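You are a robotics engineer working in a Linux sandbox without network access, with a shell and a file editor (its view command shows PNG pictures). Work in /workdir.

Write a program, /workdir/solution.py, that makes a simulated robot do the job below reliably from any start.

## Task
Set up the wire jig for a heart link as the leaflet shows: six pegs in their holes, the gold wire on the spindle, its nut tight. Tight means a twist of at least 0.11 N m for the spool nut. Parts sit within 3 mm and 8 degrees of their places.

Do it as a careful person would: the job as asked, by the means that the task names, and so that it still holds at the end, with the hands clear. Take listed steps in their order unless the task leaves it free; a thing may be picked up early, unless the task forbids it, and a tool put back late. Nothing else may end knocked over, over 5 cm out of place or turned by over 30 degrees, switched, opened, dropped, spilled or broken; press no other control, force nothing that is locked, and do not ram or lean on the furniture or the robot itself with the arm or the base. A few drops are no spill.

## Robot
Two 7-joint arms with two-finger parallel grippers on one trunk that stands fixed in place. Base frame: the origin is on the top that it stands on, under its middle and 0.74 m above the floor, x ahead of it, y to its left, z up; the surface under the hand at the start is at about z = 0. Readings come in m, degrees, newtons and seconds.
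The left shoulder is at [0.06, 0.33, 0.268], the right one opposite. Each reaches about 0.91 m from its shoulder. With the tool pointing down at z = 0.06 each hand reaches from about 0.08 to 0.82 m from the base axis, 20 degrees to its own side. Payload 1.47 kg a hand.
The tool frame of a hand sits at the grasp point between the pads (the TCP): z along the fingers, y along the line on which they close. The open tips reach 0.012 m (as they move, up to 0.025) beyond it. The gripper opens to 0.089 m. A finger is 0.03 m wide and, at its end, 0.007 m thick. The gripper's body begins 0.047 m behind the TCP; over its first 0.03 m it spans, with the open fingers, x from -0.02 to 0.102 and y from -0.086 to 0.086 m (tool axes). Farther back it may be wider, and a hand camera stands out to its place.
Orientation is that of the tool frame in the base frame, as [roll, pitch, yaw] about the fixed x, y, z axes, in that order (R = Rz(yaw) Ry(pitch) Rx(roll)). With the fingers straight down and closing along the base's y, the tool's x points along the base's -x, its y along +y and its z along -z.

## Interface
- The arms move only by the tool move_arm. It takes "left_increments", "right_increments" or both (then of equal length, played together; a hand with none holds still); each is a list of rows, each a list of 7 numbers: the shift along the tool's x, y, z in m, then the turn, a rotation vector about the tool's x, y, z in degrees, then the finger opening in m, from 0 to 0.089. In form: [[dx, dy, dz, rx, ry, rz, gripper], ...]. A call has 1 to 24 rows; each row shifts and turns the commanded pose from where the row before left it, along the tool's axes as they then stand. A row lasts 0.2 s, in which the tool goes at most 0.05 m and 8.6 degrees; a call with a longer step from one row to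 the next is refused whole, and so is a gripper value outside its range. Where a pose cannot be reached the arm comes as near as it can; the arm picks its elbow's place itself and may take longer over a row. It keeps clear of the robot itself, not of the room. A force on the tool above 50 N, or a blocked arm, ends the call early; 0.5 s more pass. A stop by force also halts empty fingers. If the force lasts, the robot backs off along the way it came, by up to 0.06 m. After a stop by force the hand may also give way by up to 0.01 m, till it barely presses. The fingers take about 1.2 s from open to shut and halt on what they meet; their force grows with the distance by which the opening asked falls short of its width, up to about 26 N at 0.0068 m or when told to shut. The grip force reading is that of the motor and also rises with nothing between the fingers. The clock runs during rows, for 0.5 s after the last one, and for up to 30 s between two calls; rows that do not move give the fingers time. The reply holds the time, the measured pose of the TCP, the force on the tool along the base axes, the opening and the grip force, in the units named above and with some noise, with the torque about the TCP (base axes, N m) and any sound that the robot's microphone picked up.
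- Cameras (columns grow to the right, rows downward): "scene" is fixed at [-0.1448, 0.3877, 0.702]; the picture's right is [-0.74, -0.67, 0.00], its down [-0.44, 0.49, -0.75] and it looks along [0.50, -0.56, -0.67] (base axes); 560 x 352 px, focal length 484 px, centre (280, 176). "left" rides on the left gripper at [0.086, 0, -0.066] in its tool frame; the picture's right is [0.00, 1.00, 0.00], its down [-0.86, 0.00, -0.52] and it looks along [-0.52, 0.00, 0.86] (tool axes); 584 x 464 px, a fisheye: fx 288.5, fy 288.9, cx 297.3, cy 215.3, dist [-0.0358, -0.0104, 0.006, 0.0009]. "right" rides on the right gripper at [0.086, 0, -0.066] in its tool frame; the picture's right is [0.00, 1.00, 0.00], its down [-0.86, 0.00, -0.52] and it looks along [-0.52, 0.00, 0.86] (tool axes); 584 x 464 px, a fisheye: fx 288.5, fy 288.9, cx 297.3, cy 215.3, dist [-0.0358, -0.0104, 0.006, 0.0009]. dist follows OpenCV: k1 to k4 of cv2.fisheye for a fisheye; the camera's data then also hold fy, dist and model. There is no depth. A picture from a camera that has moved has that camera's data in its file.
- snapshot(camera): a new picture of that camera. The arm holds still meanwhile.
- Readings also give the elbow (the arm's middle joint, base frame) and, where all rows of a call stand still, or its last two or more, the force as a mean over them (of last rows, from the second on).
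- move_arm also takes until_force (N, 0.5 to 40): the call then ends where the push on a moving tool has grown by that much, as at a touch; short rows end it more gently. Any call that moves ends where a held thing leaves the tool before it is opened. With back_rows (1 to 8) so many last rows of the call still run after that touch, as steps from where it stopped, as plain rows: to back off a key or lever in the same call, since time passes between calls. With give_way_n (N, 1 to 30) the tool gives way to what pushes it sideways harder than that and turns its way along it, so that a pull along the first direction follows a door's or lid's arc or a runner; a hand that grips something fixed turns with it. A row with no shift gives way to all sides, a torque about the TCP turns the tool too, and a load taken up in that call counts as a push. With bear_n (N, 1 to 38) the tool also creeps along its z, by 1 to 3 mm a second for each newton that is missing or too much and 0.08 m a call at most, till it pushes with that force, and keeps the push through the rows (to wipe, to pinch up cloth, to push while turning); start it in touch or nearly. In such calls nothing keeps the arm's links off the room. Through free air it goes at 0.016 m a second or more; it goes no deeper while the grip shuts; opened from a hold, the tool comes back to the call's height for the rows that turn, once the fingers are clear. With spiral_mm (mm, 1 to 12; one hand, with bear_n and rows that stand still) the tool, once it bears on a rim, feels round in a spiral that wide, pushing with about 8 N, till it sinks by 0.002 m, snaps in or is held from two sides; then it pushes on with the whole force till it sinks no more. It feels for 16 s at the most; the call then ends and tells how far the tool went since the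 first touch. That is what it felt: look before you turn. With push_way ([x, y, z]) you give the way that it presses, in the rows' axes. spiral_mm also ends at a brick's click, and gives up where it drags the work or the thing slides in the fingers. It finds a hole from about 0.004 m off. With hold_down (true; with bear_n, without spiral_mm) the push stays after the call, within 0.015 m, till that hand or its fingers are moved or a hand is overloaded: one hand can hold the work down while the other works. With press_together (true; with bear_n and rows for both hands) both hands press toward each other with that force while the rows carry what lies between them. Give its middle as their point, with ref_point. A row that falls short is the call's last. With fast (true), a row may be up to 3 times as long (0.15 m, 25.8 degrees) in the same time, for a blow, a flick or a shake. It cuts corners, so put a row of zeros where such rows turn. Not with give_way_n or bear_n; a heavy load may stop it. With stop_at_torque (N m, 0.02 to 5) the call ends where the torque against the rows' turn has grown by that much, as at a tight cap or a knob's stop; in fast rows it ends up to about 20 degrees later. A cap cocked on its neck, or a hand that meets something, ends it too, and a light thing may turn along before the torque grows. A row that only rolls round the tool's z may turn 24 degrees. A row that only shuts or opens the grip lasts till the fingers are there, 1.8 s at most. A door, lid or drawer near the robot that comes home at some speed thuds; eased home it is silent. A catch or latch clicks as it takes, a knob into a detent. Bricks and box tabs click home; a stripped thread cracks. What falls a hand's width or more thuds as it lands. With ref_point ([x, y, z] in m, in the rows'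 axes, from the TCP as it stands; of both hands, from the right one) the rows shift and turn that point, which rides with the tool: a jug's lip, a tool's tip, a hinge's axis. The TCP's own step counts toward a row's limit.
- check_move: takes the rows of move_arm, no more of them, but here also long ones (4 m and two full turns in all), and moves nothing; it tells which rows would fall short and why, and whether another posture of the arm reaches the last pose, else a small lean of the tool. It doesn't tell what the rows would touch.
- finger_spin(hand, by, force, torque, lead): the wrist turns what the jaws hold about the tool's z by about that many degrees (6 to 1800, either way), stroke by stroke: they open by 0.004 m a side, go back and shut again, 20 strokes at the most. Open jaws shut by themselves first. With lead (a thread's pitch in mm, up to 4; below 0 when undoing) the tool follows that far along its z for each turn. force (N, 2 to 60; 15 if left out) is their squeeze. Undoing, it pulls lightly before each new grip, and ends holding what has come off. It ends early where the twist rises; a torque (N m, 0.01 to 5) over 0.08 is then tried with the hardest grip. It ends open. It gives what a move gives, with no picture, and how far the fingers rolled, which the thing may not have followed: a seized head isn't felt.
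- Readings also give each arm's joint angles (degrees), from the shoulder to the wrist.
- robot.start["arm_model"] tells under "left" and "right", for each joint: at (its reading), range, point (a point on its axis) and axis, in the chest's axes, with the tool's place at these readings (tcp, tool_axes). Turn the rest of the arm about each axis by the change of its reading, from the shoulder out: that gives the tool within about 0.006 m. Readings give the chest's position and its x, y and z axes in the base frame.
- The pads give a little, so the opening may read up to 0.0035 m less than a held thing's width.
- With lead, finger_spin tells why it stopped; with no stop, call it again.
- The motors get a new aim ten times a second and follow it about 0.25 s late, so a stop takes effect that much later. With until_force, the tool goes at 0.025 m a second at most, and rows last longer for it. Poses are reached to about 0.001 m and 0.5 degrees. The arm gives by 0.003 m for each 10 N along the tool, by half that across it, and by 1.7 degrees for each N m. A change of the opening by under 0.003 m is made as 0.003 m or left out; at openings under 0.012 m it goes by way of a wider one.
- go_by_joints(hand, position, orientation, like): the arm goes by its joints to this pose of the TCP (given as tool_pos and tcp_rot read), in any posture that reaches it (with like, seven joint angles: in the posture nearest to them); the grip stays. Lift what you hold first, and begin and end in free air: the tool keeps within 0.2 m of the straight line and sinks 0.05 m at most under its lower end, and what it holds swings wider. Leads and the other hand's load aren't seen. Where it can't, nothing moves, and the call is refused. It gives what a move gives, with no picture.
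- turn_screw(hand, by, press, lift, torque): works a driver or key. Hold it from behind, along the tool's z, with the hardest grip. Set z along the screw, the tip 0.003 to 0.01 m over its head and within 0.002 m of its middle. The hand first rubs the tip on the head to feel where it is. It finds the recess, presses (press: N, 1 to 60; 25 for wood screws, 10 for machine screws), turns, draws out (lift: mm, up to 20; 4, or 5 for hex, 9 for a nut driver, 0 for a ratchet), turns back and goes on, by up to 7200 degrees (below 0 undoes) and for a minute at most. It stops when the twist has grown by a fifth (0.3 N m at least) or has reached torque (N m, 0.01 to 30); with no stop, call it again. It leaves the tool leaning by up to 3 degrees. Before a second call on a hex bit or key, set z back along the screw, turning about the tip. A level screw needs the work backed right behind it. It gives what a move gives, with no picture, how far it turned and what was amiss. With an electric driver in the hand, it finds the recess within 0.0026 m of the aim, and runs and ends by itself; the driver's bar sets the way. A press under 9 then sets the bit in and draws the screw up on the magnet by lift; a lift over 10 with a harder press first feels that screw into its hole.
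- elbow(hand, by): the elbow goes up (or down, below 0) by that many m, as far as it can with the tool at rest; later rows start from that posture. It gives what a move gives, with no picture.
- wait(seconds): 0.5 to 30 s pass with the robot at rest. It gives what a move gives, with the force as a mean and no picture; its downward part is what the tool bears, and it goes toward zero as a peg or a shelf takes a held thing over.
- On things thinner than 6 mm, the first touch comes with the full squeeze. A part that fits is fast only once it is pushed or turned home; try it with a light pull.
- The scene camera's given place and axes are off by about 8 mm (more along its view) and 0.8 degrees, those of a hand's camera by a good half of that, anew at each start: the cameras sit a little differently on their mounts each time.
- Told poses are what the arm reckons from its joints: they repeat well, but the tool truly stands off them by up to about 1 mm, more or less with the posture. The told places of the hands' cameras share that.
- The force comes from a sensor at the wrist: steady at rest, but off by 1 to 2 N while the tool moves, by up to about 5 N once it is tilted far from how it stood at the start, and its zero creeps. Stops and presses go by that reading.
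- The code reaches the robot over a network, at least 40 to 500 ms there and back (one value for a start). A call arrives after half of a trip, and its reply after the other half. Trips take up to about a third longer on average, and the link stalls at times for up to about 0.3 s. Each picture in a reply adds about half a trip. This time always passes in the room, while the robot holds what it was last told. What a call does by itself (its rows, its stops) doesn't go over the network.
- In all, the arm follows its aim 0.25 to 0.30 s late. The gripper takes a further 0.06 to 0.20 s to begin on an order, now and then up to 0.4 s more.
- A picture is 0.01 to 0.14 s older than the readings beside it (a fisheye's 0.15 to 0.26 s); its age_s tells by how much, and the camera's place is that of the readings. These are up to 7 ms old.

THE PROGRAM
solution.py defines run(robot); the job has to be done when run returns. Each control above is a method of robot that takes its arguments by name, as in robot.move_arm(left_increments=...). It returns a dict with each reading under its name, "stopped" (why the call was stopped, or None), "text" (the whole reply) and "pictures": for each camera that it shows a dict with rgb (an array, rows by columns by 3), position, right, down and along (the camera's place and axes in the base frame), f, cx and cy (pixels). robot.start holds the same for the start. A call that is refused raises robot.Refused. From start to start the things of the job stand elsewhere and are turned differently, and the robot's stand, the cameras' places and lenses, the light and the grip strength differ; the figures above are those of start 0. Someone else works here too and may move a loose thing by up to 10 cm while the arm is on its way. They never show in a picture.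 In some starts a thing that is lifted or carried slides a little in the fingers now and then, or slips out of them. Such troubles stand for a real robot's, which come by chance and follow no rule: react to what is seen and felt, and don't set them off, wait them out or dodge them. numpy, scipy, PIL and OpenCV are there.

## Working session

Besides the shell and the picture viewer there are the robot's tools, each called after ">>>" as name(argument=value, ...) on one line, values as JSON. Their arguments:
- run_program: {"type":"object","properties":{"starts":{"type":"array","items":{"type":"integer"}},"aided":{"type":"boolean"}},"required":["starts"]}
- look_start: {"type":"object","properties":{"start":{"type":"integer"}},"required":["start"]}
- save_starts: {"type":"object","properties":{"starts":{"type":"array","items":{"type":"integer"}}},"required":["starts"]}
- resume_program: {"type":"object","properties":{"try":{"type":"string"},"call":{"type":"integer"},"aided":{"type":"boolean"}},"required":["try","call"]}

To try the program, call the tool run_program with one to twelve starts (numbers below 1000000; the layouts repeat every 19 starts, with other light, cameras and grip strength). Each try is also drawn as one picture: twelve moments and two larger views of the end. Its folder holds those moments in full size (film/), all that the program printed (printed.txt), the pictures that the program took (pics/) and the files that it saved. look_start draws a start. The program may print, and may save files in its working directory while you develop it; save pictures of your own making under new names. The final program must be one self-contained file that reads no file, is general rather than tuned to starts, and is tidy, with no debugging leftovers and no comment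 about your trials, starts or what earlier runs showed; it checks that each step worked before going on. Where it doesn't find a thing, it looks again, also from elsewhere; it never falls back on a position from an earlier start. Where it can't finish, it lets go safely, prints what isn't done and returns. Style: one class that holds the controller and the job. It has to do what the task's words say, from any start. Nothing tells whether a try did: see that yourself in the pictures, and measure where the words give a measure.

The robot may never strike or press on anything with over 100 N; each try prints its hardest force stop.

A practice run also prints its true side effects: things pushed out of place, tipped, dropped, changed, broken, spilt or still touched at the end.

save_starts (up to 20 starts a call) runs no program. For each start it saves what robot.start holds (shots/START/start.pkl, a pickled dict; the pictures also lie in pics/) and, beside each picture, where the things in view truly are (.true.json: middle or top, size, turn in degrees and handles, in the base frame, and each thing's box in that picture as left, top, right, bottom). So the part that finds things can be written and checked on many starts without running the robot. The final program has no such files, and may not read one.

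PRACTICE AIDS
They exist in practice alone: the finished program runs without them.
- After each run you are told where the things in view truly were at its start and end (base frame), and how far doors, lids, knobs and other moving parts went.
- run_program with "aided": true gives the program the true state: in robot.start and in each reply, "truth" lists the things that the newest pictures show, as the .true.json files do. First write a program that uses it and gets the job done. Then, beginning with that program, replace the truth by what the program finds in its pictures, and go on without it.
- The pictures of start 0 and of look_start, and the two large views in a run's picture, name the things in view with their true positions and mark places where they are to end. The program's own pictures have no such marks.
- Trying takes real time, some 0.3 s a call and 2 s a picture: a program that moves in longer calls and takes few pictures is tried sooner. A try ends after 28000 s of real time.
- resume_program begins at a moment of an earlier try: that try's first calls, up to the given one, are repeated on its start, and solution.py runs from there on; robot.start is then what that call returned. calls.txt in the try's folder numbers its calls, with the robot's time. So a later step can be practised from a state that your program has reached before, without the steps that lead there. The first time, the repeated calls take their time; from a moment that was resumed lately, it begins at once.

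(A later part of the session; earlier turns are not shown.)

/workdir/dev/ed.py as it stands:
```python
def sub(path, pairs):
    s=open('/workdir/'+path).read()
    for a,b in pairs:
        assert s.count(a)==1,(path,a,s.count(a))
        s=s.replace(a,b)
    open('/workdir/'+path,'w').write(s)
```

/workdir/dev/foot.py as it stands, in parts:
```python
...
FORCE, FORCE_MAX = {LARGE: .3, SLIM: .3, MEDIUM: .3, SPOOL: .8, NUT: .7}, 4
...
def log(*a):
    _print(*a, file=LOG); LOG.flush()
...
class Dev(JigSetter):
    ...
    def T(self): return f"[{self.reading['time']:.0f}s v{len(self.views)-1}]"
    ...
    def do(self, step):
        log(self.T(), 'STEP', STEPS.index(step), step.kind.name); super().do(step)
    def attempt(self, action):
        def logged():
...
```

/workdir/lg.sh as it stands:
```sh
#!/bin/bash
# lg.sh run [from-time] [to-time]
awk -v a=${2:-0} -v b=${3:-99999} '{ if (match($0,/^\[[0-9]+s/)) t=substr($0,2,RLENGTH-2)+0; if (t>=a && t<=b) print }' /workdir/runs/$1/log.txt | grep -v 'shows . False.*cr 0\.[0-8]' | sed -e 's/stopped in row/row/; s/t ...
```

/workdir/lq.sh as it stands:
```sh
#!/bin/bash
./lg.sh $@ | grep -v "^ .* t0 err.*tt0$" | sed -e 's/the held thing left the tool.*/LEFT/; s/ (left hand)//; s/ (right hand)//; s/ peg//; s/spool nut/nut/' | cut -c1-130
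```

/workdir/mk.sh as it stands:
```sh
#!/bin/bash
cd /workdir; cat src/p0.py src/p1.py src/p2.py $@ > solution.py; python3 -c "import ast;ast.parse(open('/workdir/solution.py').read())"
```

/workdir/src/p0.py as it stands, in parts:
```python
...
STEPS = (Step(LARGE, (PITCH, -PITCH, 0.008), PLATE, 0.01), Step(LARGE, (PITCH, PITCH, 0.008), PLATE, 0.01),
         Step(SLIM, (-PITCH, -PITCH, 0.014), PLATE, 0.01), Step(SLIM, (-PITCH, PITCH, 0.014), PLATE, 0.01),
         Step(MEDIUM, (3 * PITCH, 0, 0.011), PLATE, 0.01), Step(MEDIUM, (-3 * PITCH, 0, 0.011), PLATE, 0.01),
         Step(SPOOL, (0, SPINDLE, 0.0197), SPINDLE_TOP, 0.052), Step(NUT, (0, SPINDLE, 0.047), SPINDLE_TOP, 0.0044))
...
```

```bash
cd /workdir; for s in 76 87 84; do echo == $s; grep -E 'FORCED|SETBACK|survey|large peg.*t(9|10|8)' runs/025_start$s/log.txt | cut -c1-110 | head -14; done; sed -i 's/^FORCE, FORCE_MAX = .*/FORCE, FORCE_MAX = {}, 4/' dev/foot.py; ./mk.sh dev/foot.py
```

```text
== 76
[122s v21] survey 10 views cpu 33 done [] jig [285.3 -98.1  36.5  -0.1] 
[225s v30] SETBACK the right arm fell short: stopped in row 3 (right hand): the held thing left the tool; the 
[287s v40] survey 10 views cpu 49 done [0] jig [285.5 -98.   36.6  -0.1] 
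      large peg [358.5 -97.2  20. ] t90 err[0.5 0.1 0. ] tt90
[320s v41]   plan large peg [358.7 -97.1  20. ] t90 err[0.7 0.2 0. ] tt90 -> pass right rho 147 lean 0 gap 38 
[328s v42]   plan large peg [358.6 -97.1  20.1] t90 err[0.6 0.2 0.1] tt90 -> pass right rho 147 lean 0 gap 38 
[339s v43]   close right large peg [358.6 -97.   20.2] t90 err[0.5 0.3 0.2] tt90 gap 4.9 local [-24.6  -0.4  1
[345s v43]    stop right [372.4 -42.6 221.7] [-0.1, -0.1, -0.5] FORCED: the held thing left the tool | 
[345s v43] SETBACK the right arm fell short: FORCED: the held thing left the tool do/do/fetch/hand_over/travel
[410s v53] survey 10 views cpu 40 done [0] jig [285.3 -98.1  36.7  -0.1] 
      large peg [463.1 -86.5  12.1] t100 err[ 1.3 -0.1 -0. ] tt98
[445s v54]   plan large peg [463.2 -87.1  12.1] t102 err[ 1.4 -0.6  0.1] tt98 NONE 0
[445s v54] SETBACK the large peg can't be reached do/do/fetch/pick_up/close_look/plan/plan
[588s v70] survey 16 views cpu 109 done [0] jig [285.2 -98.2  36.4  -0.1] 
== 87
[119s v21] survey 10 views cpu 34 done [] jig [335.2 -48.2  36.9  -0.3] 
      large peg [333.6 103.5  20. ] t90 err[ 0.6 -0.6 -0. ] tt90
[200s v28]   plan large peg [332.9 103.6  20. ] t90 err[-0.1 -0.5  0. ] tt90 -> move left rho 219 lean 0 gap 3
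[208s v29]   plan large peg [333.  103.5  20. ] t90 err[ 0.  -0.6 -0. ] tt90 -> move left rho 218 lean 0 gap 3
[220s v30]   close left large peg [333.  103.7  19.9] t90 err[ 0.  -0.4 -0.1] tt90 gap 21.6 local [ 0.1  0.4 1
[234s v30]   put_down large peg [439.3  74.9  19.8] t90 no 0
[240s v31]   plan large peg [439.4  74.7  20. ] t90 err[0. 0. 0.] tt90 -> pass left rho 270 lean 0 gap 38   cp
[248s v32]   plan large peg [439.3  74.8  20. ] t90 err[-0.1  0.2 -0. ] tt90 -> pass left rho 270 lean 0 gap 3
[260s v33]   close left large peg [439.3  74.8  20. ] t90 err[-0.2  0.2 -0. ] tt90 gap 4.8 local [-25.    0.  
[266s v33]    stop left [369.8  24.7 255.6] [-0.4, 0.6, 0.1] FORCED: the held thing left the tool | 
[266s v33] SETBACK the left arm fell short: FORCED: the held thing left the tool do/do/fetch/hand_over/travel/
[330s v43] survey 10 views cpu 45 done [0] jig [335.2 -48.4  36.9  -0.3] 
      large peg [513.5 -64.1  11. ] t90 err[ 2.4 -2.1  0. ] tt90
[365s v44]   plan large peg [511.6 -63.   11. ] t90 err[ 0.4 -1.   0. ] tt90 NONE 0
== 84
[133s v21] survey 10 views cpu 27 done [] jig [284.3 -97.9  36.9   0.4] 
      large peg [326.5   9.8  20. ] t90 err[-0.6  0.8 -0. ] tt90
[189s v24] SETBACK the left arm fell short: stopped in row 13 (left hand): the held thing left the tool; the c
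[260s v34] survey 10 views cpu 37 done [] jig [284.5 -98.   37.    0.3] 
      large peg [ 373.  -164.5   20. ] t90 err[-0. -0.  0.] tt90
      large peg [326.8   9.6  20. ] t90 err[-0.3  0.6  0. ] tt90
[294s v35]   plan large peg [ 372.2 -164.8   20. ] t90 err[-0.8 -0.2  0. ] tt90 -> move right rho 147 lean 0 g
[303s v36]   plan large peg [ 372.6 -164.9   19.9] t90 err[-0.4 -0.4 -0.1] tt90 -> move right rho 146 lean 0 g
[316s v37]   close right large peg [ 372.7 -165.    19.9] t90 err[-0.3 -0.5 -0.1] tt90 gap 21.6 local [ 7.  -0
[332s v37]   put_down large peg [ 364.5 -300.2   20.8] t90 no 0
[341s v38]   plan large peg [329.4  10.8  20. ] t90 err[2.3 1.8 0. ] tt90 -> move left rho 141 lean 0 gap 38  
[349s v39]   plan large peg [328.1  10.7  20. ] t90 err[ 1.   1.7 -0. ] tt90 -> move left rho 142 lean 0 gap 3
[362s v40]   close left large peg [327.8  10.7  20. ] t90 err[ 0.7  1.7 -0. ] tt90 gap 21.6 local [-0.4  0.6 1
[376s v40]   put_down large peg [394.5 -15.7  20.3] t90 no 0
```

```bash
cd /workdir; awk '$2>344 && $2<350' runs/025_start76/calls.txt | head -4; echo; awk '$2>265 && $2<271' runs/025_start87/calls.txt | head -4; grep -v shows runs/025_start84/log.txt | grep -E '^\[(3[89]|[4-6][0-9])[0-9]s' | grep -E 'put_down|SETBACK|plan|close|STEP' | cut -c1-130
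```

```text
209 345.1 s move_arm
210 346.7 s wait

172 265.8 s move_arm
173 267.4 s wait
[388s v41]   plan large peg [394.  -16.6  20. ] t90 err[ 0.  -0.6  0. ] tt90 -> pass right rho 224 lean 0 gap 38   cpu 0.1
[394s v42]   plan large peg [394.1 -16.5  20. ] t90 err[ 0.2 -0.5 -0. ] tt90 -> pass right rho 224 lean 0 gap 38   cpu 0.1
[407s v43]   close right large peg [394.1 -16.5  20. ] t90 err[ 0.2 -0.5 -0. ] tt90 gap 4.8 local [-25.1   0.1  16.7]
[432s v45]   close left large peg [371.5   1.1 238.8] t94 err[ 1.6  1.1 -0.8] tt90 gap 21.6 local [ 0.3  0.  21.5]
[438s v45] SETBACK the left arm fell short: FORCED: the held thing left the tool do/do/fetch/hand_over/draw_back/go
[513s v55] STEP 0 large peg
[547s v56]   plan large peg [ 364.5 -300.    20. ] t90 err[-0.1  0.5  0. ] tt90 -> pass right rho 148 lean 0 gap 38   cpu 0.1
[555s v57]   plan large peg [ 364.8 -300.1   19.9] t90 err[ 0.1  0.4 -0.1] tt90 -> pass right rho 147 lean 0 gap 38   cpu 0.1
[566s v58]   close right large peg [ 364.7 -300.1   19.9] t90 err[ 0.1  0.4 -0.1] tt90 gap 4.8 local [-24.4   0.   16.7]
[590s v60]   close left large peg [371.4   0.6 238.5] t94 err[ 1.5  0.6 -1.1] tt90 gap 21.6 local [ 0.7 -0.5 21. ]
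[638s v64] STEP 1 large peg
[648s v65]   plan large peg [ 364.7 -224.9   20. ] t90 err[-0.2 -0.2  0. ] tt90 NONE 0
[648s v65] SETBACK the large peg can't be reached do/do/fetch/pick_up/close_look/plan/plan
```

>>> resume_program(try="025_start76", call=210, aided=true)

```text
start 76: the program crashed; ended at 347 s after 0 calls; force stops 0; side effects: none; picture: runs/026_start76/film.png
truly, at the start (base frame, m): large peg middle [0.235, 0.001, 0.022], turned -156.0 degrees; large peg middle [0.417, -0.067, 0.022], turned -140.0 degrees; slim peg middle [0.32, 0.115, 0.03], turned -90.0 degrees; slim peg middle [0.24, 0.17, 0.03], turned -90.0 degrees; medium peg middle [0.364, 0.159, 0.025], turned 45.0 degrees; medium peg middle [0.357, 0.104, 0.025], turned -18.0 degrees; jig spool middle [0.331, -0.279, 0.029], turned -52.0 degrees; spool nut middle [0.152, -0.336, 0.017], turned 31.0 degrees; leaflet middle [0.569, -0.152, 0.133], turned -91.0 degrees; wire jig middle [0.285, -0.13, 0.049], turned -90.0 degrees; work board middle [0.3, -0.13, 0.011], turned -90.0 degrees
truly, at the end (base frame, m): large peg middle [0.299, -0.112, 0.04], turned 99.0 degrees; large peg middle [0.466, -0.089, 0.013], turned 61.0 degrees; slim peg middle [0.32, 0.115, 0.03], turned -90.0 degrees; slim peg middle [0.24, 0.17, 0.03], turned -90.0 degrees; medium peg middle [0.364, 0.159, 0.025], turned 45.0 degrees; medium peg middle [0.357, 0.104, 0.025], turned -18.0 degrees; jig spool middle [0.331, -0.279, 0.029], turned -52.0 degrees; spool nut middle [0.152, -0.336, 0.017], turned 31.0 degrees; wire jig middle [0.285, -0.13, 0.049], turned -90.0 degrees; work board middle [0.3, -0.13, 0.011], turned -90.0 degrees; leaflet middle [0.569, -0.152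, 0.133], turned -91.0 degrees
Traceback (most recent call last):
  File "solution.py", line 1464, in run
    j = Dev(robot)
  File "solution.py", line 1376, in __init__
    self.rng = random.Random(str(robot.start['left_tool_pos']) + str(robot.start['pictures']['scene']['position']))
                                                                     ~~~~~~~~~~~~~~~~~~~~~~~^^^^^^^^^
KeyError: 'scene'
```

>>> resume_program(try="025_start87", call=173, aided=true)

```text
start 87: the program crashed; ended at 267 s after 0 calls; force stops 0; side effects: none; picture: runs/027_start87/film.png
truly, at the start (base frame, m): large peg middle [0.456, -0.163, 0.022], turned -117.0 degrees; large peg middle [0.338, 0.104, 0.02], turned 88.0 degrees; slim peg middle [0.37, 0.165, 0.03], turned -90.0 degrees; slim peg middle [0.29, 0.22, 0.03], turned -90.0 degrees; medium peg middle [0.322, 0.242, 0.025], turned -89.0 degrees; medium peg middle [0.375, 0.3, 0.025], turned -112.0 degrees; jig spool middle [0.284, -0.238, 0.029], turned 170.0 degrees; spool nut middle [0.221, -0.29, 0.017], turned -116.0 degrees; wire jig middle [0.335, -0.08, 0.049], turned -90.0 degrees; work board middle [0.35, -0.08, 0.011], turned -90.0 degrees; leaflet middle [0.62, -0.08, 0.133], turned -90.0 degrees
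truly, at the end (base frame, m): large peg middle [0.349, -0.062, 0.04], turned -90.0 degrees; large peg middle [0.511, -0.067, 0.011], turned 180.0 degrees; slim peg middle [0.37, 0.165, 0.03], turned -90.0 degrees; slim peg middle [0.29, 0.22, 0.03], turned -90.0 degrees; medium peg middle [0.322, 0.242, 0.025], turned -89.0 degrees; medium peg middle [0.375, 0.3, 0.025], turned -112.0 degrees; jig spool middle [0.284, -0.238, 0.029], turned 170.0 degrees; spool nut middle [0.221, -0.29, 0.017], turned -116.0 degrees; wire jig middle [0.335, -0.08, 0.049], turned -90.0 degrees; work board middle [0.35, -0.08, 0.011], turned -90.0 degrees; leaflet middle [0.62, -0.08, 0.133], turned -90.0 degrees
Traceback (most recent call last):
  File "solution.py", line 1464, in run
    j = Dev(robot)
  File "solution.py", line 1376, in __init__
    self.rng = random.Random(str(robot.start['left_tool_pos']) + str(robot.start['pictures']['scene']['position']))
                                                                     ~~~~~~~~~~~~~~~~~~~~~~~^^^^^^^^^
KeyError: 'scene'
```

```bash
cd /workdir/dev; python3 - <<'E'
from ed import sub
sub('dev/foot.py',[("str(robot.start['pictures']['scene']['position'])","str(robot.start['right_tool_pos']) + SALT"),
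("FORCE, FORCE_MAX = {}, 4\n","FORCE, FORCE_MAX = {}, 4\nSTOP, SALT = 2, 'a'\n"),
("""        log(self.T(), 'STEP', STEPS.index(step), step.kind.name); super().do(step)
""","""        if STEPS.index(step) >= STOP: raise SystemError('stop')
        log(self.T(), 'STEP', STEPS.index(step), step.kind.name); super().do(step)
""")])
E
cd ..; ./mk.sh dev/foot.py
```

```text
(no output)
```

>>> resume_program(try="025_start76", call=210, aided=true)

```text
start 76: the program ran to its end; ended at 641 s after 179 calls; force stops 0; side effects: none; picture: runs/028_start76/film.png
truly, at the start (base frame, m): large peg middle [0.235, 0.001, 0.022], turned -156.0 degrees; large peg middle [0.417, -0.067, 0.022], turned -140.0 degrees; slim peg middle [0.32, 0.115, 0.03], turned -90.0 degrees; slim peg middle [0.24, 0.17, 0.03], turned -90.0 degrees; medium peg middle [0.364, 0.159, 0.025], turned 45.0 degrees; medium peg middle [0.357, 0.104, 0.025], turned -18.0 degrees; jig spool middle [0.331, -0.279, 0.029], turned -52.0 degrees; spool nut middle [0.152, -0.336, 0.017], turned 31.0 degrees; leaflet middle [0.569, -0.152, 0.133], turned -91.0 degrees; wire jig middle [0.285, -0.13, 0.049], turned -90.0 degrees; work board middle [0.3, -0.13, 0.011], turned -90.0 degrees
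truly, at the end (base frame, m): large peg middle [0.299, -0.112, 0.04], turned 99.0 degrees; large peg middle [0.299, -0.084, 0.04], turned -9.0 degrees; slim peg middle [0.32, 0.115, 0.03], turned -90.0 degrees; slim peg middle [0.24, 0.17, 0.03], turned -90.0 degrees; medium peg middle [0.364, 0.159, 0.025], turned 45.0 degrees; jig spool middle [0.331, -0.279, 0.029], turned -52.0 degrees; spool nut middle [0.152, -0.336, 0.017], turned 31.0 degrees; wire jig middle [0.285, -0.13, 0.049], turned -90.0 degrees; work board middle [0.3, -0.13, 0.011], turned -90.0 degrees; leaflet middle [0.569, -0.152, 0.133], turned -91.0 degrees
GAVE UP
time 640.6 views 34 cpu 70
```

>>> resume_program(try="025_start87", call=173, aided=true)

```text
start 87: the program ran to its end; ended at 673 s after 246 calls; force stops 0; side effects: none; picture: runs/029_start87/film.png
truly, at the start (base frame, m): large peg middle [0.456, -0.163, 0.022], turned -117.0 degrees; large peg middle [0.338, 0.104, 0.02], turned 88.0 degrees; slim peg middle [0.37, 0.165, 0.03], turned -90.0 degrees; slim peg middle [0.29, 0.22, 0.03], turned -90.0 degrees; medium peg middle [0.322, 0.242, 0.025], turned -89.0 degrees; medium peg middle [0.375, 0.3, 0.025], turned -112.0 degrees; jig spool middle [0.284, -0.238, 0.029], turned 170.0 degrees; spool nut middle [0.221, -0.29, 0.017], turned -116.0 degrees; wire jig middle [0.335, -0.08, 0.049], turned -90.0 degrees; work board middle [0.35, -0.08, 0.011], turned -90.0 degrees; leaflet middle [0.62, -0.08, 0.133], turned -90.0 degrees
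truly, at the end (base frame, m): large peg middle [0.349, -0.062, 0.04], turned -90.0 degrees; large peg middle [0.349, -0.034, 0.04], turned -143.0 degrees; slim peg middle [0.37, 0.165, 0.03], turned -90.0 degrees; slim peg middle [0.29, 0.22, 0.03], turned -90.0 degrees; medium peg middle [0.322, 0.242, 0.025], turned -89.0 degrees; medium peg middle [0.375, 0.3, 0.025], turned -112.0 degrees; jig spool middle [0.284, -0.238, 0.029], turned 170.0 degrees; spool nut middle [0.221, -0.29, 0.017], turned -116.0 degrees; wire jig middle [0.335, -0.08, 0.049], turned -90.0 degrees; work board middle [0.35, -0.08, 0.011], turned -90.0 degrees; leaflet middle [0.62, -0.08, 0.133], turned -90.0 degrees
- left the tool
GAVE UP
time 673.2 views 46 cpu 106
```

```bash
cd /workdir; ./lq.sh 028_start76; ./lq.sh 029_start87
```

```text
[381s v5] mount left [-1.9 2.4 -0.5 -0.6 7.9 -2.8] jig [288.4 -99.2 36.2 -0.1]
[417s v11] mount right [0.4 1.6 -1.6 -0.9 -14.8 -7.1] jig [285.1 -95.6 33.3 -0.3]
[441s v15] shows 0 True [-0. -0.1 0.] t 1 cr 1.47
[478s v21] survey 10 views cpu 47 done [0] jig [284.9 -98.3 36.8 0.] 
 large [462. -86.3 11.7] t100 err[0.1 0.1 -0.4] tt98
[478s v21] STEP 1 large
[520s v22] plan large [461.1 -86. 11.7] t92 err[-0.6 0.5 -1.2] tt98 -> move right rho 327 lean 0 gap 43 
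[526s v23] plan large [461.9 -86.2 12.5] t98 err[0.1 0.2 0.3] tt98 -> move right rho 327 lean 0 gap 43 
[539s v24] close right large [461.9 -86.1 12.5] t98 err[0.1 0.3 0.3] tt98 gap 27.0 local [-6.2 -0. 23.6]
[550s v24] stop right [379. -358.5 44.6] [-0.2, -0.5, 0.0] row 4: touch
[553s v24] put_down large [380.4 -360.5 20.3] t90 no 0
[556s v25] plan large [380. -361. 20.] t90 err[0.2 0. 0.] tt90 -> pass right rho 102 lean 0 gap 38 
[564s v26] plan large [380. -361. 20.] t90 err[0.2 -0. -0.] tt90 -> pass right rho 102 lean 0 gap 38 
[577s v27] close right large [379.9 -361. 20.] t90 err[0.1 -0. -0.] tt90 gap 4.9 local [-24.2 0.6 17.3]
[597s v29] close left large [369.4 1.3 239.] t90 err[0.4 1.3 1.] tt90 gap 21.7 local [-0.2 -0.2 21.7]
[618s v30] in_hand d [0. 0. 4.3] ang -0.1 cr 0.97 foot 77.7 err[0.4 -3. 1.7] tt1
[623s v31] in_hand d [-0. 0. 0.2] ang -0.2 cr 1.14 foot 42.5 err[-0.5 -2.8 1.6] tt1
[628s v31] stop left [299.3 -84.7 82.9] [0.0, -0.2, 0.7] row 6: touch
[630s v32] in_hand d [-0.6 0. 0.] ang -0.2 cr 1.30 foot 41.9 err[0.1 -0.4 -0.1] tt1
[637s v32] stop left [299.1 -86.9 73.] [0.2, -1.3, 0.8] row 7: touch
[641s v33] shows 1 True [-0. -0.6 0.3] t 2 cr 1.38
[301s v5] mount left [6. -5.1 -6.3 -19.4 -0.1 -5.1] jig [332.7 -47. 29.5 -0.2]
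[334s v11] mount right [2.4 1.1 -6. 4.4 4.7 12.7] jig [334.1 -50.6 30.2 0.2]
[356s v15] shows 0 True [-0. -0.4 -0.4] t 1 cr 1.57
[395s v21] survey 10 views cpu 41 done [0] jig [335.5 -48.3 36.7 -0.4] 
 large [512.1 -64.6 11.] t90 err[0.7 -2.6 0.] tt90
[395s v21] STEP 1 large
[436s v22] plan large [511.4 -62.8 11.] t90 err[0.3 -0.8 0.] tt90 -> move left rho 41 lean 0 gap 42 
[444s v23] plan large [511.4 -62.7 11.] t90 err[0.4 -0.7 0.] tt90 -> move left rho 42 lean 0 gap 42 
[458s v24] close left large [511.5 -62.8 11.1] t90 err[0.5 -0.8 0.1] tt90 gap 16.8 local [-7.3 6.4 27.4]
[467s v24] stop left [434. 40.7 47.5] [-0.6, 0.6, 0.5] row 4: touch
[470s v24] put_down large [440.4 44.3 20.1] t90 no 0
[474s v25] plan large [439.5 47.3 20.] t90 err[0. -0. 0.] tt90 -> pass left rho 158 lean 0 gap 38 
[480s v26] plan large [439.5 47.2 19.9] t90 err[-0. -0.2 -0.1] tt90 -> pass left rho 158 lean 0 gap 38 
[492s v27] close left large [439.5 47.2 19.9] t90 err[0.1 -0.1 -0.1] tt90 gap 4.8 local [-23.2 0.2 16.3]
[497s v27] stop left [434.4 26.3 148.] [-0.6, 0.4, 0.1] row 5: LEFT
[497s v27] SETBACK the left arm fell short: row 5: LEFT
[562s v37] survey 10 views cpu 41 done [0] jig [335.5 -48.5 36.5 -0.5] 
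 large [378.4 89.1 28.9] t180 err[1.4 -0.9 -0.1] tt180
[562s v37] STEP 1 large
[598s v38] plan large [377.6 89.7 29.] t180 err[0.6 -0.3 0.] tt180 -> pass left rho 112 lean 0 gap 38 
[603s v39] plan large [377.6 89.7 29.] t180 err[0.6 -0.3 0.] tt180 -> pass left rho 112 lean 0 gap 38 
[615s v40] close left large [377.6 89.7 29.] t180 err[0.6 -0.3 0.] tt180 gap 4.8 local [0.6 0.4 34.4]
[638s v42] close right large [370.6 0.5 239.] t90 err[0.6 -0.5 0.1] tt90 gap 22.1 local [-0.6 -0. 21.8]
[657s v43] in_hand d [0.3 0. 0.] ang 0.2 cr 1.53 foot 113.4 err[0.2 -0.4 -0.6] tt0
[662s v44] in_hand d [0. 0. 0.] ang 0.3 cr 1.53 foot 43.6 err[0.7 -0.5 -0.4] tt0
[669s v44] stop right [349.4 -34.7 66.5] [0.7, -1.3, 1.0] row 7: touch
[673s v45] shows 1 True [-0. -0.4 -0.] t 1 cr 1.62
```

```bash
cd /workdir; sed -i "s/^FORCE, FORCE_MAX = .*/FORCE, FORCE_MAX = {LARGE: .4, SLIM: .35, MEDIUM: .35, SPOOL: .5, NUT: .5}, 3/; s/^STOP, SALT = .*/STOP, SALT = 9, 'a'/" dev/foot.py; ./mk.sh dev/foot.py
```

```text
(no output)
```

>>> run_program(starts=[81,101,104,105,107,108,110,111,113,116,117,118], aided=true)

```text
start 81: the program ran to its end; ended at 1050 s after 575 calls; force stops 0; side effects: none; picture: runs/030_start81/film.png
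truly, at the start (base frame, m): large peg middle [0.397, 0.059, 0.022], turned -51.0 degrees; large peg middle [0.449, -0.069, 0.022], turned -33.0 degrees; slim peg middle [0.37, 0.165, 0.03], turned -90.0 degrees; slim peg middle [0.29, 0.22, 0.03], turned -90.0 degrees; medium peg middle [0.313, 0.164, 0.025], turned -11.0 degrees; medium peg middle [0.427, 0.148, 0.025], turned 124.0 degrees; jig spool middle [0.463, -0.18, 0.029], turned 103.0 degrees; spool nut middle [0.192, -0.325, 0.012], turned -59.0 degrees; wire jig middle [0.335, -0.08, 0.049], turned -90.0 degrees; work board middle [0.35, -0.08, 0.011], turned -90.0 degrees; leaflet middle [0.615, -0.101, 0.133], turned -90.0 degrees
truly, at the end (base frame, m): large peg middle [0.349, -0.062, 0.04], turned -127.0 degrees; large peg middle [0.349, -0.034, 0.04], turned 132.0 degrees; slim peg middle [0.321, -0.034, 0.046], turned -46.0 degrees; slim peg middle [0.321, -0.062, 0.046], turned 60.0 degrees; medium peg middle [0.293, -0.048, 0.043], turned 101.0 degrees; medium peg middle [0.377, -0.048, 0.043], turned 49.0 degrees; jig spool middle [0.335, -0.142, 0.057], turned 88.0 degrees; spool nut middle [0.334, -0.142, 0.085], turned -86.0 degrees; wire jig middle [0.335, -0.08, 0.049], turned -90.0 degrees; work board middle [0.35, -0.08, 0.011], turned -90.0 degrees
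- FORCED: left the tool.
The jig is set up and its nut is tight.
time 1050.2 views 101 cpu 213

start 101: the program ran to its end; ended at 1514 s after 825 calls; force stops 0; side effects: none; picture: runs/030_start101/film.png
truly, at the start (base frame, m): large peg middle [0.417, 0.186, 0.022], turned -88.0 degrees; large peg middle [0.328, 0.186, 0.022], turned -152.0 degrees; slim peg middle [0.37, 0.265, 0.03], turned -90.0 degrees; slim peg middle [0.29, 0.32, 0.03], turned -90.0 degrees; medium peg middle [0.325, 0.257, 0.025], turned -104.0 degrees; medium peg middle [0.395, 0.395, 0.025], turned -26.0 degrees; jig spool middle [0.364, -0.125, 0.029], turned 124.0 degrees; spool nut middle [0.286, -0.234, 0.017], turned 60.0 degrees; leaflet middle [0.615, 0.013, 0.133], turned -89.0 degrees; wire jig middle [0.335, 0.02, 0.049], turned -90.0 degrees; work board middle [0.35, 0.02, 0.011], turned -90.0 degrees
truly, at the end (base frame, m): large peg middle [0.349, 0.038, 0.04], turned 107.0 degrees; large peg middle [0.349, 0.066, 0.04], turned -137.0 degrees; slim peg middle [0.321, 0.066, 0.046], turned -156.0 degrees; slim peg middle [0.321, 0.038, 0.046], turned 60.0 degrees; medium peg middle [0.377, 0.052, 0.043], turned 166.0 degrees; medium peg middle [0.293, 0.052, 0.043], turned -11.0 degrees; jig spool middle [0.335, -0.042, 0.057], turned 108.0 degrees; spool nut middle [0.334, -0.042, 0.085], turned 48.0 degrees; teal t-shirt middle [0.187, -0.77, 0.022], its own corners (two of the hem, then the upper outer ends) [[0.136, -0.793, 0.003], [0.191, -0.764, 0.002], [0.219, -0.832, 0.001], [0.143, -0.655, 0.002]], the middle of its top edge [0.232, -0.735, 0.002], 22% lying open
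- left the tool
- the slim peg can't be reached.
- left the tool
- FORCED: left the tool.
- the spool nut isn't seen in its place.
The jig is set up and its nut is tight.
time 1513.9 views 146 cpu 264

start 104: the program ran to its end; ended at 1401 s after 752 calls; force stops 0; side effects: none; picture: runs/030_start104/film.png
truly, at the start (base frame, m): large peg middle [0.416, 0.25, 0.022], turned 104.0 degrees; large peg middle [0.464, 0.284, 0.022], turned 98.0 degrees; slim peg middle [0.37, 0.315, 0.03], turned -90.0 degrees; slim peg middle [0.29, 0.37, 0.03], turned -90.0 degrees; medium peg middle [0.395, 0.341, 0.025], turned 127.0 degrees; medium peg middle [0.316, 0.381, 0.025], turned 111.0 degrees; jig spool middle [0.377, -0.104, 0.029], turned 152.0 degrees; spool nut middle [0.23, -0.188, 0.017], turned 48.0 degrees; leaflet middle [0.62, 0.07, 0.133], turned -90.0 degrees; wire jig middle [0.335, 0.07, 0.049], turned -90.0 degrees; work board middle [0.35, 0.07, 0.011], turned -90.0 degrees
truly, at the end (base frame, m): large peg middle [0.349, 0.087, 0.04], turned 28.0 degrees; large peg middle [0.349, 0.116, 0.04], turned -67.0 degrees; slim peg middle [0.321, 0.087, 0.046], turned 45.0 degrees; slim peg middle [0.321, 0.115, 0.046], turned 20.0 degrees; medium peg middle [0.377, 0.101, 0.043], turned 53.0 degrees; medium peg middle [0.293, 0.101, 0.043], turned -81.0 degrees; jig spool middle [0.335, 0.008, 0.057], turned 136.0 degrees; spool nut middle [0.335, 0.007, 0.085], turned 37.0 degrees; teal t-shirt middle [0.187, -0.72, 0.022], its own corners (two of the hem, then the upper outer ends) [[0.136, -0.743, 0.003], [0.191, -0.714, 0.002], [0.219, -0.782, 0.001], [0.143, -0.605, 0.002]], the middle of its top edge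 [0.232, -0.685, 0.002], 22% lying open; wire jig middle [0.335, 0.069, 0.049], turned -90.0 degrees; work board middle [0.35, 0.07, 0.011], turned -90.0 degrees
- FORCED: left the tool.
- the slim peg can't be reached.
- the slim peg isn't seen in its place.
The jig is set up and its nut is tight.
time 1401.1 views 130 cpu 251

start 105: the program ran to its end; ended at 1283 s after 757 calls; force stops 0; side effects: none; picture: runs/030_start105/film.png
truly, at the start (base frame, m): large peg middle [0.265, 0.219, 0.022], turned 57.0 degrees; large peg middle [0.309, 0.203, 0.022], turned 6.0 degrees; slim peg middle [0.32, 0.315, 0.03], turned -90.0 degrees; slim peg middle [0.24, 0.37, 0.03], turned -90.0 degrees; medium peg middle [0.289, 0.424, 0.025], turned 150.0 degrees; medium peg middle [0.417, 0.354, 0.025], turned 34.0 degrees; jig spool middle [0.268, -0.115, 0.029], turned 177.0 degrees; spool nut middle [0.214, -0.219, 0.017], turned 65.0 degrees; leaflet middle [0.57, 0.07, 0.133], turned -90.0 degrees; wire jig middle [0.285, 0.07, 0.049], turned -90.0 degrees; work board middle [0.3, 0.07, 0.011], turned -90.0 degrees
truly, at the end (base frame, m): large peg middle [0.298, 0.087, 0.04], turned -101.0 degrees; large peg middle [0.299, 0.115, 0.04], turned 168.0 degrees; slim peg middle [0.27, 0.087, 0.046], turned 14.0 degrees; slim peg middle [0.27, 0.116, 0.046], turned -26.0 degrees; medium peg middle [0.327, 0.101, 0.043], turned 76.0 degrees; medium peg middle [0.243, 0.101, 0.043], turned 138.0 degrees; jig spool middle [0.284, 0.008, 0.057], turned 162.0 degrees; spool nut middle [0.284, 0.007, 0.085], turned 176.0 degrees; teal t-shirt middle [0.137, -0.72, 0.022], its own corners (two of the hem, then the upper outer ends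) [[0.086, -0.743, 0.003], [0.141, -0.714, 0.002], [0.169, -0.782, 0.001], [0.093, -0.605, 0.002]], the middle of its top edge [0.182, -0.685, 0.002], 22% lying open; work board middle [0.3, 0.07, 0.011], turned -90.0 degrees; wire jig middle [0.284, 0.069, 0.049], turned -90.0 degrees
- the fingers didn't close on the large peg.
- FORCED: left the tool.
- FORCED: left the tool.
The jig is set up and its nut is tight.
time 1283.5 views 126 cpu 265

start 107: the program ran to its end; ended at 981 s after 558 calls; force stops 0; side effects: none; picture: runs/030_start107/film.png
truly, at the start (base frame, m): large peg middle [0.416, -0.094, 0.022], turned 167.0 degrees; large peg middle [0.361, 0.113, 0.022], turned -45.0 degrees; slim peg middle [0.32, 0.165, 0.03], turned -90.0 degrees; slim peg middle [0.24, 0.22, 0.03], turned -90.0 degrees; medium peg middle [0.348, 0.279, 0.025], turned -43.0 degrees; medium peg middle [0.296, 0.231, 0.025], turned 92.0 degrees; jig spool middle [0.275, -0.229, 0.029], turned -161.0 degrees; spool nut middle [0.184, -0.29, 0.017], turned 87.0 degrees; wire jig middle [0.285, -0.08, 0.049], turned -90.0 degrees; leaflet middle [0.57, -0.08, 0.133], turned -90.0 degrees; work board middle [0.3, -0.08, 0.011], turned -90.0 degrees
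truly, at the end (base frame, m): large peg middle [0.299, -0.037, 0.04], turned -29.0 degrees; large peg middle [0.299, -0.065, 0.04], turned -136.0 degrees; slim peg middle [0.271, -0.037, 0.046], turned -46.0 degrees; slim peg middle [0.271, -0.065, 0.046], turned 104.0 degrees; medium peg middle [0.243, -0.05, 0.043], turned 60.0 degrees; medium peg middle [0.327, -0.052, 0.043], turned 31.0 degrees; jig spool middle [0.283, -0.145, 0.057], turned -120.0 degrees; spool nut middle [0.283, -0.145, 0.085], turned 56.0 degrees; wire jig middle [0.284, -0.083, 0.049], turned -91.0 degrees; work board middle [0.3, -0.08, 0.011], turned -90.0 degrees
- FORCED: left the tool.
- the spool isn't seen in its place.
The jig is set up and its nut is tight.
time 981.1 views 101 cpu 149

start 108: the program ran to its end; ended at 910 s after 520 calls; force stops 0; side effects: none; picture: runs/030_start108/film.png
truly, at the start (base frame, m): large peg middle [0.304, 0.1, 0.022], turned -42.0 degrees; large peg middle [0.364, 0.187, 0.022], turned -118.0 degrees; slim peg middle [0.32, 0.215, 0.03], turned -90.0 degrees; slim peg middle [0.24, 0.27, 0.03], turned -90.0 degrees; medium peg middle [0.416, 0.229, 0.025], turned 142.0 degrees; medium peg middle [0.296, 0.299, 0.025], turned -14.0 degrees; jig spool middle [0.234, -0.202, 0.029], turned 59.0 degrees; spool nut middle [0.24, -0.319, 0.017], turned -167.0 degrees; leaflet middle [0.57, -0.03, 0.133], turned -90.0 degrees; wire jig middle [0.285, -0.03, 0.049], turned -90.0 degrees; work board middle [0.3, -0.03, 0.011], turned -90.0 degrees
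truly, at the end (base frame, m): large peg middle [0.299, 0.015, 0.04], turned -27.0 degrees; large peg middle [0.299, -0.012, 0.04], turned 151.0 degrees; slim peg middle [0.271, 0.016, 0.046], turned 0.0 degrees; medium peg middle [0.243, 0.002, 0.043], turned -113.0 degrees; medium peg middle [0.327, 0.002, 0.043], turned -89.0 degrees; jig spool middle [0.284, -0.092, 0.057], turned 89.0 degrees; spool nut middle [0.284, -0.092, 0.085], turned -144.0 degrees
- the jig isn't seen.
The jig is set up and its nut is tight.
time 909.6 views 94 cpu 135

start 110: the program ran to its end; ended at 2052 s after 1097 calls; force stops 0; side effects: none; picture: runs/030_start110/film.png
truly, at the start (base frame, m): large peg middle [0.303, -0.224, 0.022], turned 50.0 degrees; large peg middle [0.399, -0.071, 0.022], turned 43.0 degrees; slim peg middle [0.32, 0.165, 0.03], turned -90.0 degrees; slim peg middle [0.24, 0.22, 0.03], turned -90.0 degrees; medium peg middle [0.401, 0.234, 0.025], turned 167.0 degrees; medium peg middle [0.352, 0.182, 0.025], turned 27.0 degrees; jig spool middle [0.37, -0.268, 0.029], turned -105.0 degrees; spool nut middle [0.235, -0.334, 0.017], turned 30.0 degrees; leaflet middle [0.57, -0.08, 0.133], turned -90.0 degrees; wire jig middle [0.285, -0.08, 0.049], turned -90.0 degrees; work board middle [0.3, -0.08, 0.011], turned -90.0 degrees
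truly, at the end (base frame, m): large peg middle [0.299, -0.062, 0.04], turned 80.0 degrees; large peg middle [0.299, -0.034, 0.04], turned -58.0 degrees; slim peg middle [0.271, -0.034, 0.046], turned 12.0 degrees; slim peg middle [0.271, -0.062, 0.046], turned 120.0 degrees; medium peg middle [0.327, -0.048, 0.043], turned 93.0 degrees; medium peg middle [0.243, -0.048, 0.043], turned 132.0 degrees; jig spool middle [0.284, -0.142, 0.057], turned -119.0 degrees; spool nut middle [0.284, -0.142, 0.085], turned 14.0 degrees; wire jig middle [0.285, -0.08, 0.049], turned -90.0 degrees; work board middle [0.3, -0.08, 0.011], turned -90.0 degrees
- FORCED: left the tool.
- FORCED: left the tool.
- the fingers didn't close on the slim peg.
- the slim peg can't be reached.
- left the tool
- the fingers didn't close on the slim peg.
- FORCED: left the tool.
The jig is set up and its nut is tight.
time 2052.2 views 194 cpu 473

start 111: the program ran to its end; ended at 1284 s after 769 calls; force stops 0; side effects: none; picture: runs/030_start111/film.png
truly, at the start (base frame, m): large peg middle [0.239, 0.095, 0.022], turned 167.0 degrees; large peg middle [0.259, -0.159, 0.022], turned -153.0 degrees; slim peg middle [0.32, 0.215, 0.03], turned -90.0 degrees; slim peg middle [0.24, 0.27, 0.03], turned -90.0 degrees; medium peg middle [0.268, 0.284, 0.025], turned -122.0 degrees; medium peg middle [0.29, 0.343, 0.025], turned -133.0 degrees; jig spool middle [0.349, -0.189, 0.029], turned -96.0 degrees; spool nut middle [0.237, -0.252, 0.017], turned 32.0 degrees; leaflet middle [0.566, -0.03, 0.133], turned -91.0 degrees; wire jig middle [0.285, -0.03, 0.049], turned -90.0 degrees; work board middle [0.3, -0.03, 0.011], turned -90.0 degrees
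truly, at the end (base frame, m): large peg middle [0.299, -0.012, 0.04], turned 77.0 degrees; large peg middle [0.299, 0.016, 0.04], turned 134.0 degrees; slim peg middle [0.271, 0.016, 0.046], turned -46.0 degrees; slim peg middle [0.271, -0.012, 0.046], turned 105.0 degrees; medium peg middle [0.327, 0.002, 0.043], turned -167.0 degrees; medium peg middle [0.243, 0.002, 0.043], turned 94.0 degrees; jig spool middle [0.284, -0.092, 0.057], turned -107.0 degrees; spool nut middle [0.285, -0.092, 0.085], turned -3.0 degrees
- the large peg isn't where it was seen.
- left the tool
- the medium peg isn't seen in the fingers.
The jig is set up and its nut is tight.
time 1283.8 views 129 cpu 225

start 113: the program ran to its end; ended at 1827 s after 890 calls; force stops 0; side effects: none; picture: runs/030_start113/film.png
truly, at the start (base frame, m): large peg middle [0.422, -0.048, 0.022], turned -2.0 degrees; large peg middle [0.422, 0.086, 0.022], turned -23.0 degrees; slim peg middle [0.37, 0.115, 0.03], turned -90.0 degrees; slim peg middle [0.29, 0.17, 0.03], turned -90.0 degrees; medium peg middle [0.305, 0.254, 0.025], turned 154.0 degrees; medium peg middle [0.466, 0.099, 0.025], turned -2.0 degrees; jig spool middle [0.386, -0.29, 0.029], turned 33.0 degrees; spool nut middle [0.29, -0.384, 0.017], turned 119.0 degrees; wire jig middle [0.335, -0.13, 0.049], turned -90.0 degrees; work board middle [0.35, -0.13, 0.011], turned -90.0 degrees; leaflet middle [0.619, -0.135, 0.133], turned -89.0 degrees
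truly, at the end (base frame, m): large peg middle [0.348, -0.085, 0.04], turned -90.0 degrees; large peg middle [0.348, -0.113, 0.04], turned -98.0 degrees; slim peg middle [0.32, -0.112, 0.046], turned 45.0 degrees; slim peg middle [0.32, -0.085, 0.046], turned 153.0 degrees; medium peg middle [0.292, -0.098, 0.043], turned 97.0 degrees; medium peg middle [0.376, -0.099, 0.043], turned -92.0 degrees; jig spool middle [0.333, -0.193, 0.057], turned 9.0 degrees; spool nut middle [0.332, -0.193, 0.085], turned 107.0 degrees; wire jig middle [0.333, -0.131, 0.049], turned -91.0 degrees; work board middle [0.35, -0.13, 0.011], turned -90.0 degrees; leaflet middle [0.619, -0.135, 0.133], turned -89.0 degrees
- FORCED: left the tool.
- the fingers didn't close on the slim peg.
- FORCED: left the tool.
- left the tool
- FORCED: left the tool.
- the spool nut isn't seen in its place.
The jig is set up and its nut is tight.
time 1827.2 views 161 cpu 331

start 116: the program ran to its end; ended at 875 s after 498 calls; force stops 0; side effects: none; picture: runs/030_start116/film.png
truly, at the start (base frame, m): large peg middle [0.437, -0.097, 0.022], turned 118.0 degrees; large peg middle [0.408, 0.036, 0.022], turned 179.0 degrees; slim peg middle [0.37, 0.115, 0.03], turned -90.0 degrees; slim peg middle [0.29, 0.17, 0.03], turned -90.0 degrees; medium peg middle [0.446, 0.195, 0.025], turned -12.0 degrees; medium peg middle [0.41, 0.133, 0.025], turned 138.0 degrees; jig spool middle [0.462, -0.326, 0.029], turned 160.0 degrees; spool nut middle [0.234, -0.416, 0.017], turned -171.0 degrees; wire jig middle [0.335, -0.13, 0.049], turned -90.0 degrees; leaflet middle [0.613, -0.134, 0.133], turned -90.0 degrees; work board middle [0.35, -0.13, 0.011], turned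 -90.0 degrees
truly, at the end (base frame, m): large peg middle [0.349, -0.084, 0.04], turned 118.0 degrees; large peg middle [0.349, -0.112, 0.04], turned 73.0 degrees; slim peg middle [0.321, -0.084, 0.046], turned -45.0 degrees; slim peg middle [0.321, -0.112, 0.046], turned 30.0 degrees; medium peg middle [0.377, -0.098, 0.043], turned -87.0 degrees; medium peg middle [0.293, -0.098, 0.043], turned -117.0 degrees; jig spool middle [0.335, -0.193, 0.057], turned 112.0 degrees; spool nut middle [0.335, -0.192, 0.085], turned -163.0 degrees; wire jig middle [0.335, -0.13, 0.049], turned -90.0 degrees; work board middle [0.35, -0.13, 0.011], turned -90.0 degrees; leaflet middle [0.613, -0.134, 0.133], turned -90.0 degrees
- FORCED: left the tool.
The jig is set up and its nut is tight.
time 875.0 views 90 cpu 149

start 117: the program ran to its end; ended at 967 s after 565 calls; force stops 0; side effects: none; picture: runs/030_start117/film.png
truly, at the start (base frame, m): large peg middle [0.393, 0.166, 0.022], turned 82.0 degrees; large peg middle [0.395, 0.088, 0.022], turned 102.0 degrees; slim peg middle [0.32, 0.215, 0.03], turned -90.0 degrees; slim peg middle [0.24, 0.27, 0.03], turned -90.0 degrees; medium peg middle [0.271, 0.23, 0.025], turned 124.0 degrees; medium peg middle [0.367, 0.288, 0.025], turned -80.0 degrees; jig spool middle [0.371, -0.209, 0.029], turned -80.0 degrees; spool nut middle [0.23, -0.287, 0.017], turned -117.0 degrees; leaflet middle [0.569, -0.044, 0.133], turned -90.0 degrees; wire jig middle [0.285, -0.03, 0.049], turned -90.0 degrees; work board middle [0.3, -0.03, 0.011], turned -90.0 degrees
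truly, at the end (base frame, m): large peg middle [0.299, -0.012, 0.04], turned -8.0 degrees; large peg middle [0.299, 0.016, 0.04], turned 117.0 degrees; slim peg middle [0.271, 0.016, 0.046], turned -81.0 degrees; slim peg middle [0.271, -0.012, 0.046], turned 105.0 degrees; medium peg middle [0.243, 0.002, 0.043], turned -86.0 degrees; medium peg middle [0.327, 0.002, 0.043], turned -154.0 degrees; jig spool middle [0.285, -0.092, 0.057], turned -96.0 degrees; spool nut middle [0.285, -0.092, 0.085], turned -136.0 degrees
- FORCED: left the tool.
The jig is set up and its nut is tight.
time 967.0 views 95 cpu 158

start 118: the program ran to its end; ended at 902 s after 494 calls; force stops 0; side effects: none; picture: runs/030_start118/film.png
truly, at the start (base frame, m): large peg middle [0.291, 0.275, 0.022], turned -143.0 degrees; large peg middle [0.269, 0.219, 0.022], turned 125.0 degrees; slim peg middle [0.32, 0.315, 0.03], turned -90.0 degrees; slim peg middle [0.24, 0.37, 0.03], turned -90.0 degrees; medium peg middle [0.395, 0.394, 0.025], turned -136.0 degrees; medium peg middle [0.373, 0.348, 0.025], turned 104.0 degrees; jig spool middle [0.408, 0.159, 0.029], turned 104.0 degrees; spool nut middle [0.153, -0.143, 0.017], turned 23.0 degrees; leaflet middle [0.566, -0.014, 0.133], turned -90.0 degrees; wire jig middle [0.285, 0.07, 0.049], turned -90.0 degrees; work board middle [0.3, 0.07, 0.011], turned -90.0 degrees
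truly, at the end (base frame, m): large peg middle [0.299, 0.116, 0.04], turned -26.0 degrees; large peg middle [0.299, 0.088, 0.04], turned 5.0 degrees; slim peg middle [0.271, 0.088, 0.046], turned 44.0 degrees; slim peg middle [0.271, 0.116, 0.046], turned 105.0 degrees; medium peg middle [0.243, 0.102, 0.043], turned -31.0 degrees; medium peg middle [0.327, 0.102, 0.043], turned 29.0 degrees; jig spool middle [0.285, 0.008, 0.057], turned -76.0 degrees; spool nut middle [0.285, 0.008, 0.085], turned -121.0 degrees; teal t-shirt middle [0.137, -0.72, 0.022], its own corners (two of the hem, then the upper outer ends) [[0.086, -0.743, 0.003], [0.141, -0.714, 0.002], [0.169, -0.782, 0.001], [0.093, -0.605, 0.002]], the middle of its top edge [0.182, -0.685, 0.002], 22% lying open; work board middle [0.3, 0.07, 0.011], turned -90.0 degrees; wire jig middle [0.285, 0.07, 0.049], turned -90.0 degrees
- FORCED: left the tool.
The jig is set up and its nut is tight.
time 901.8 views 89 cpu 166
```

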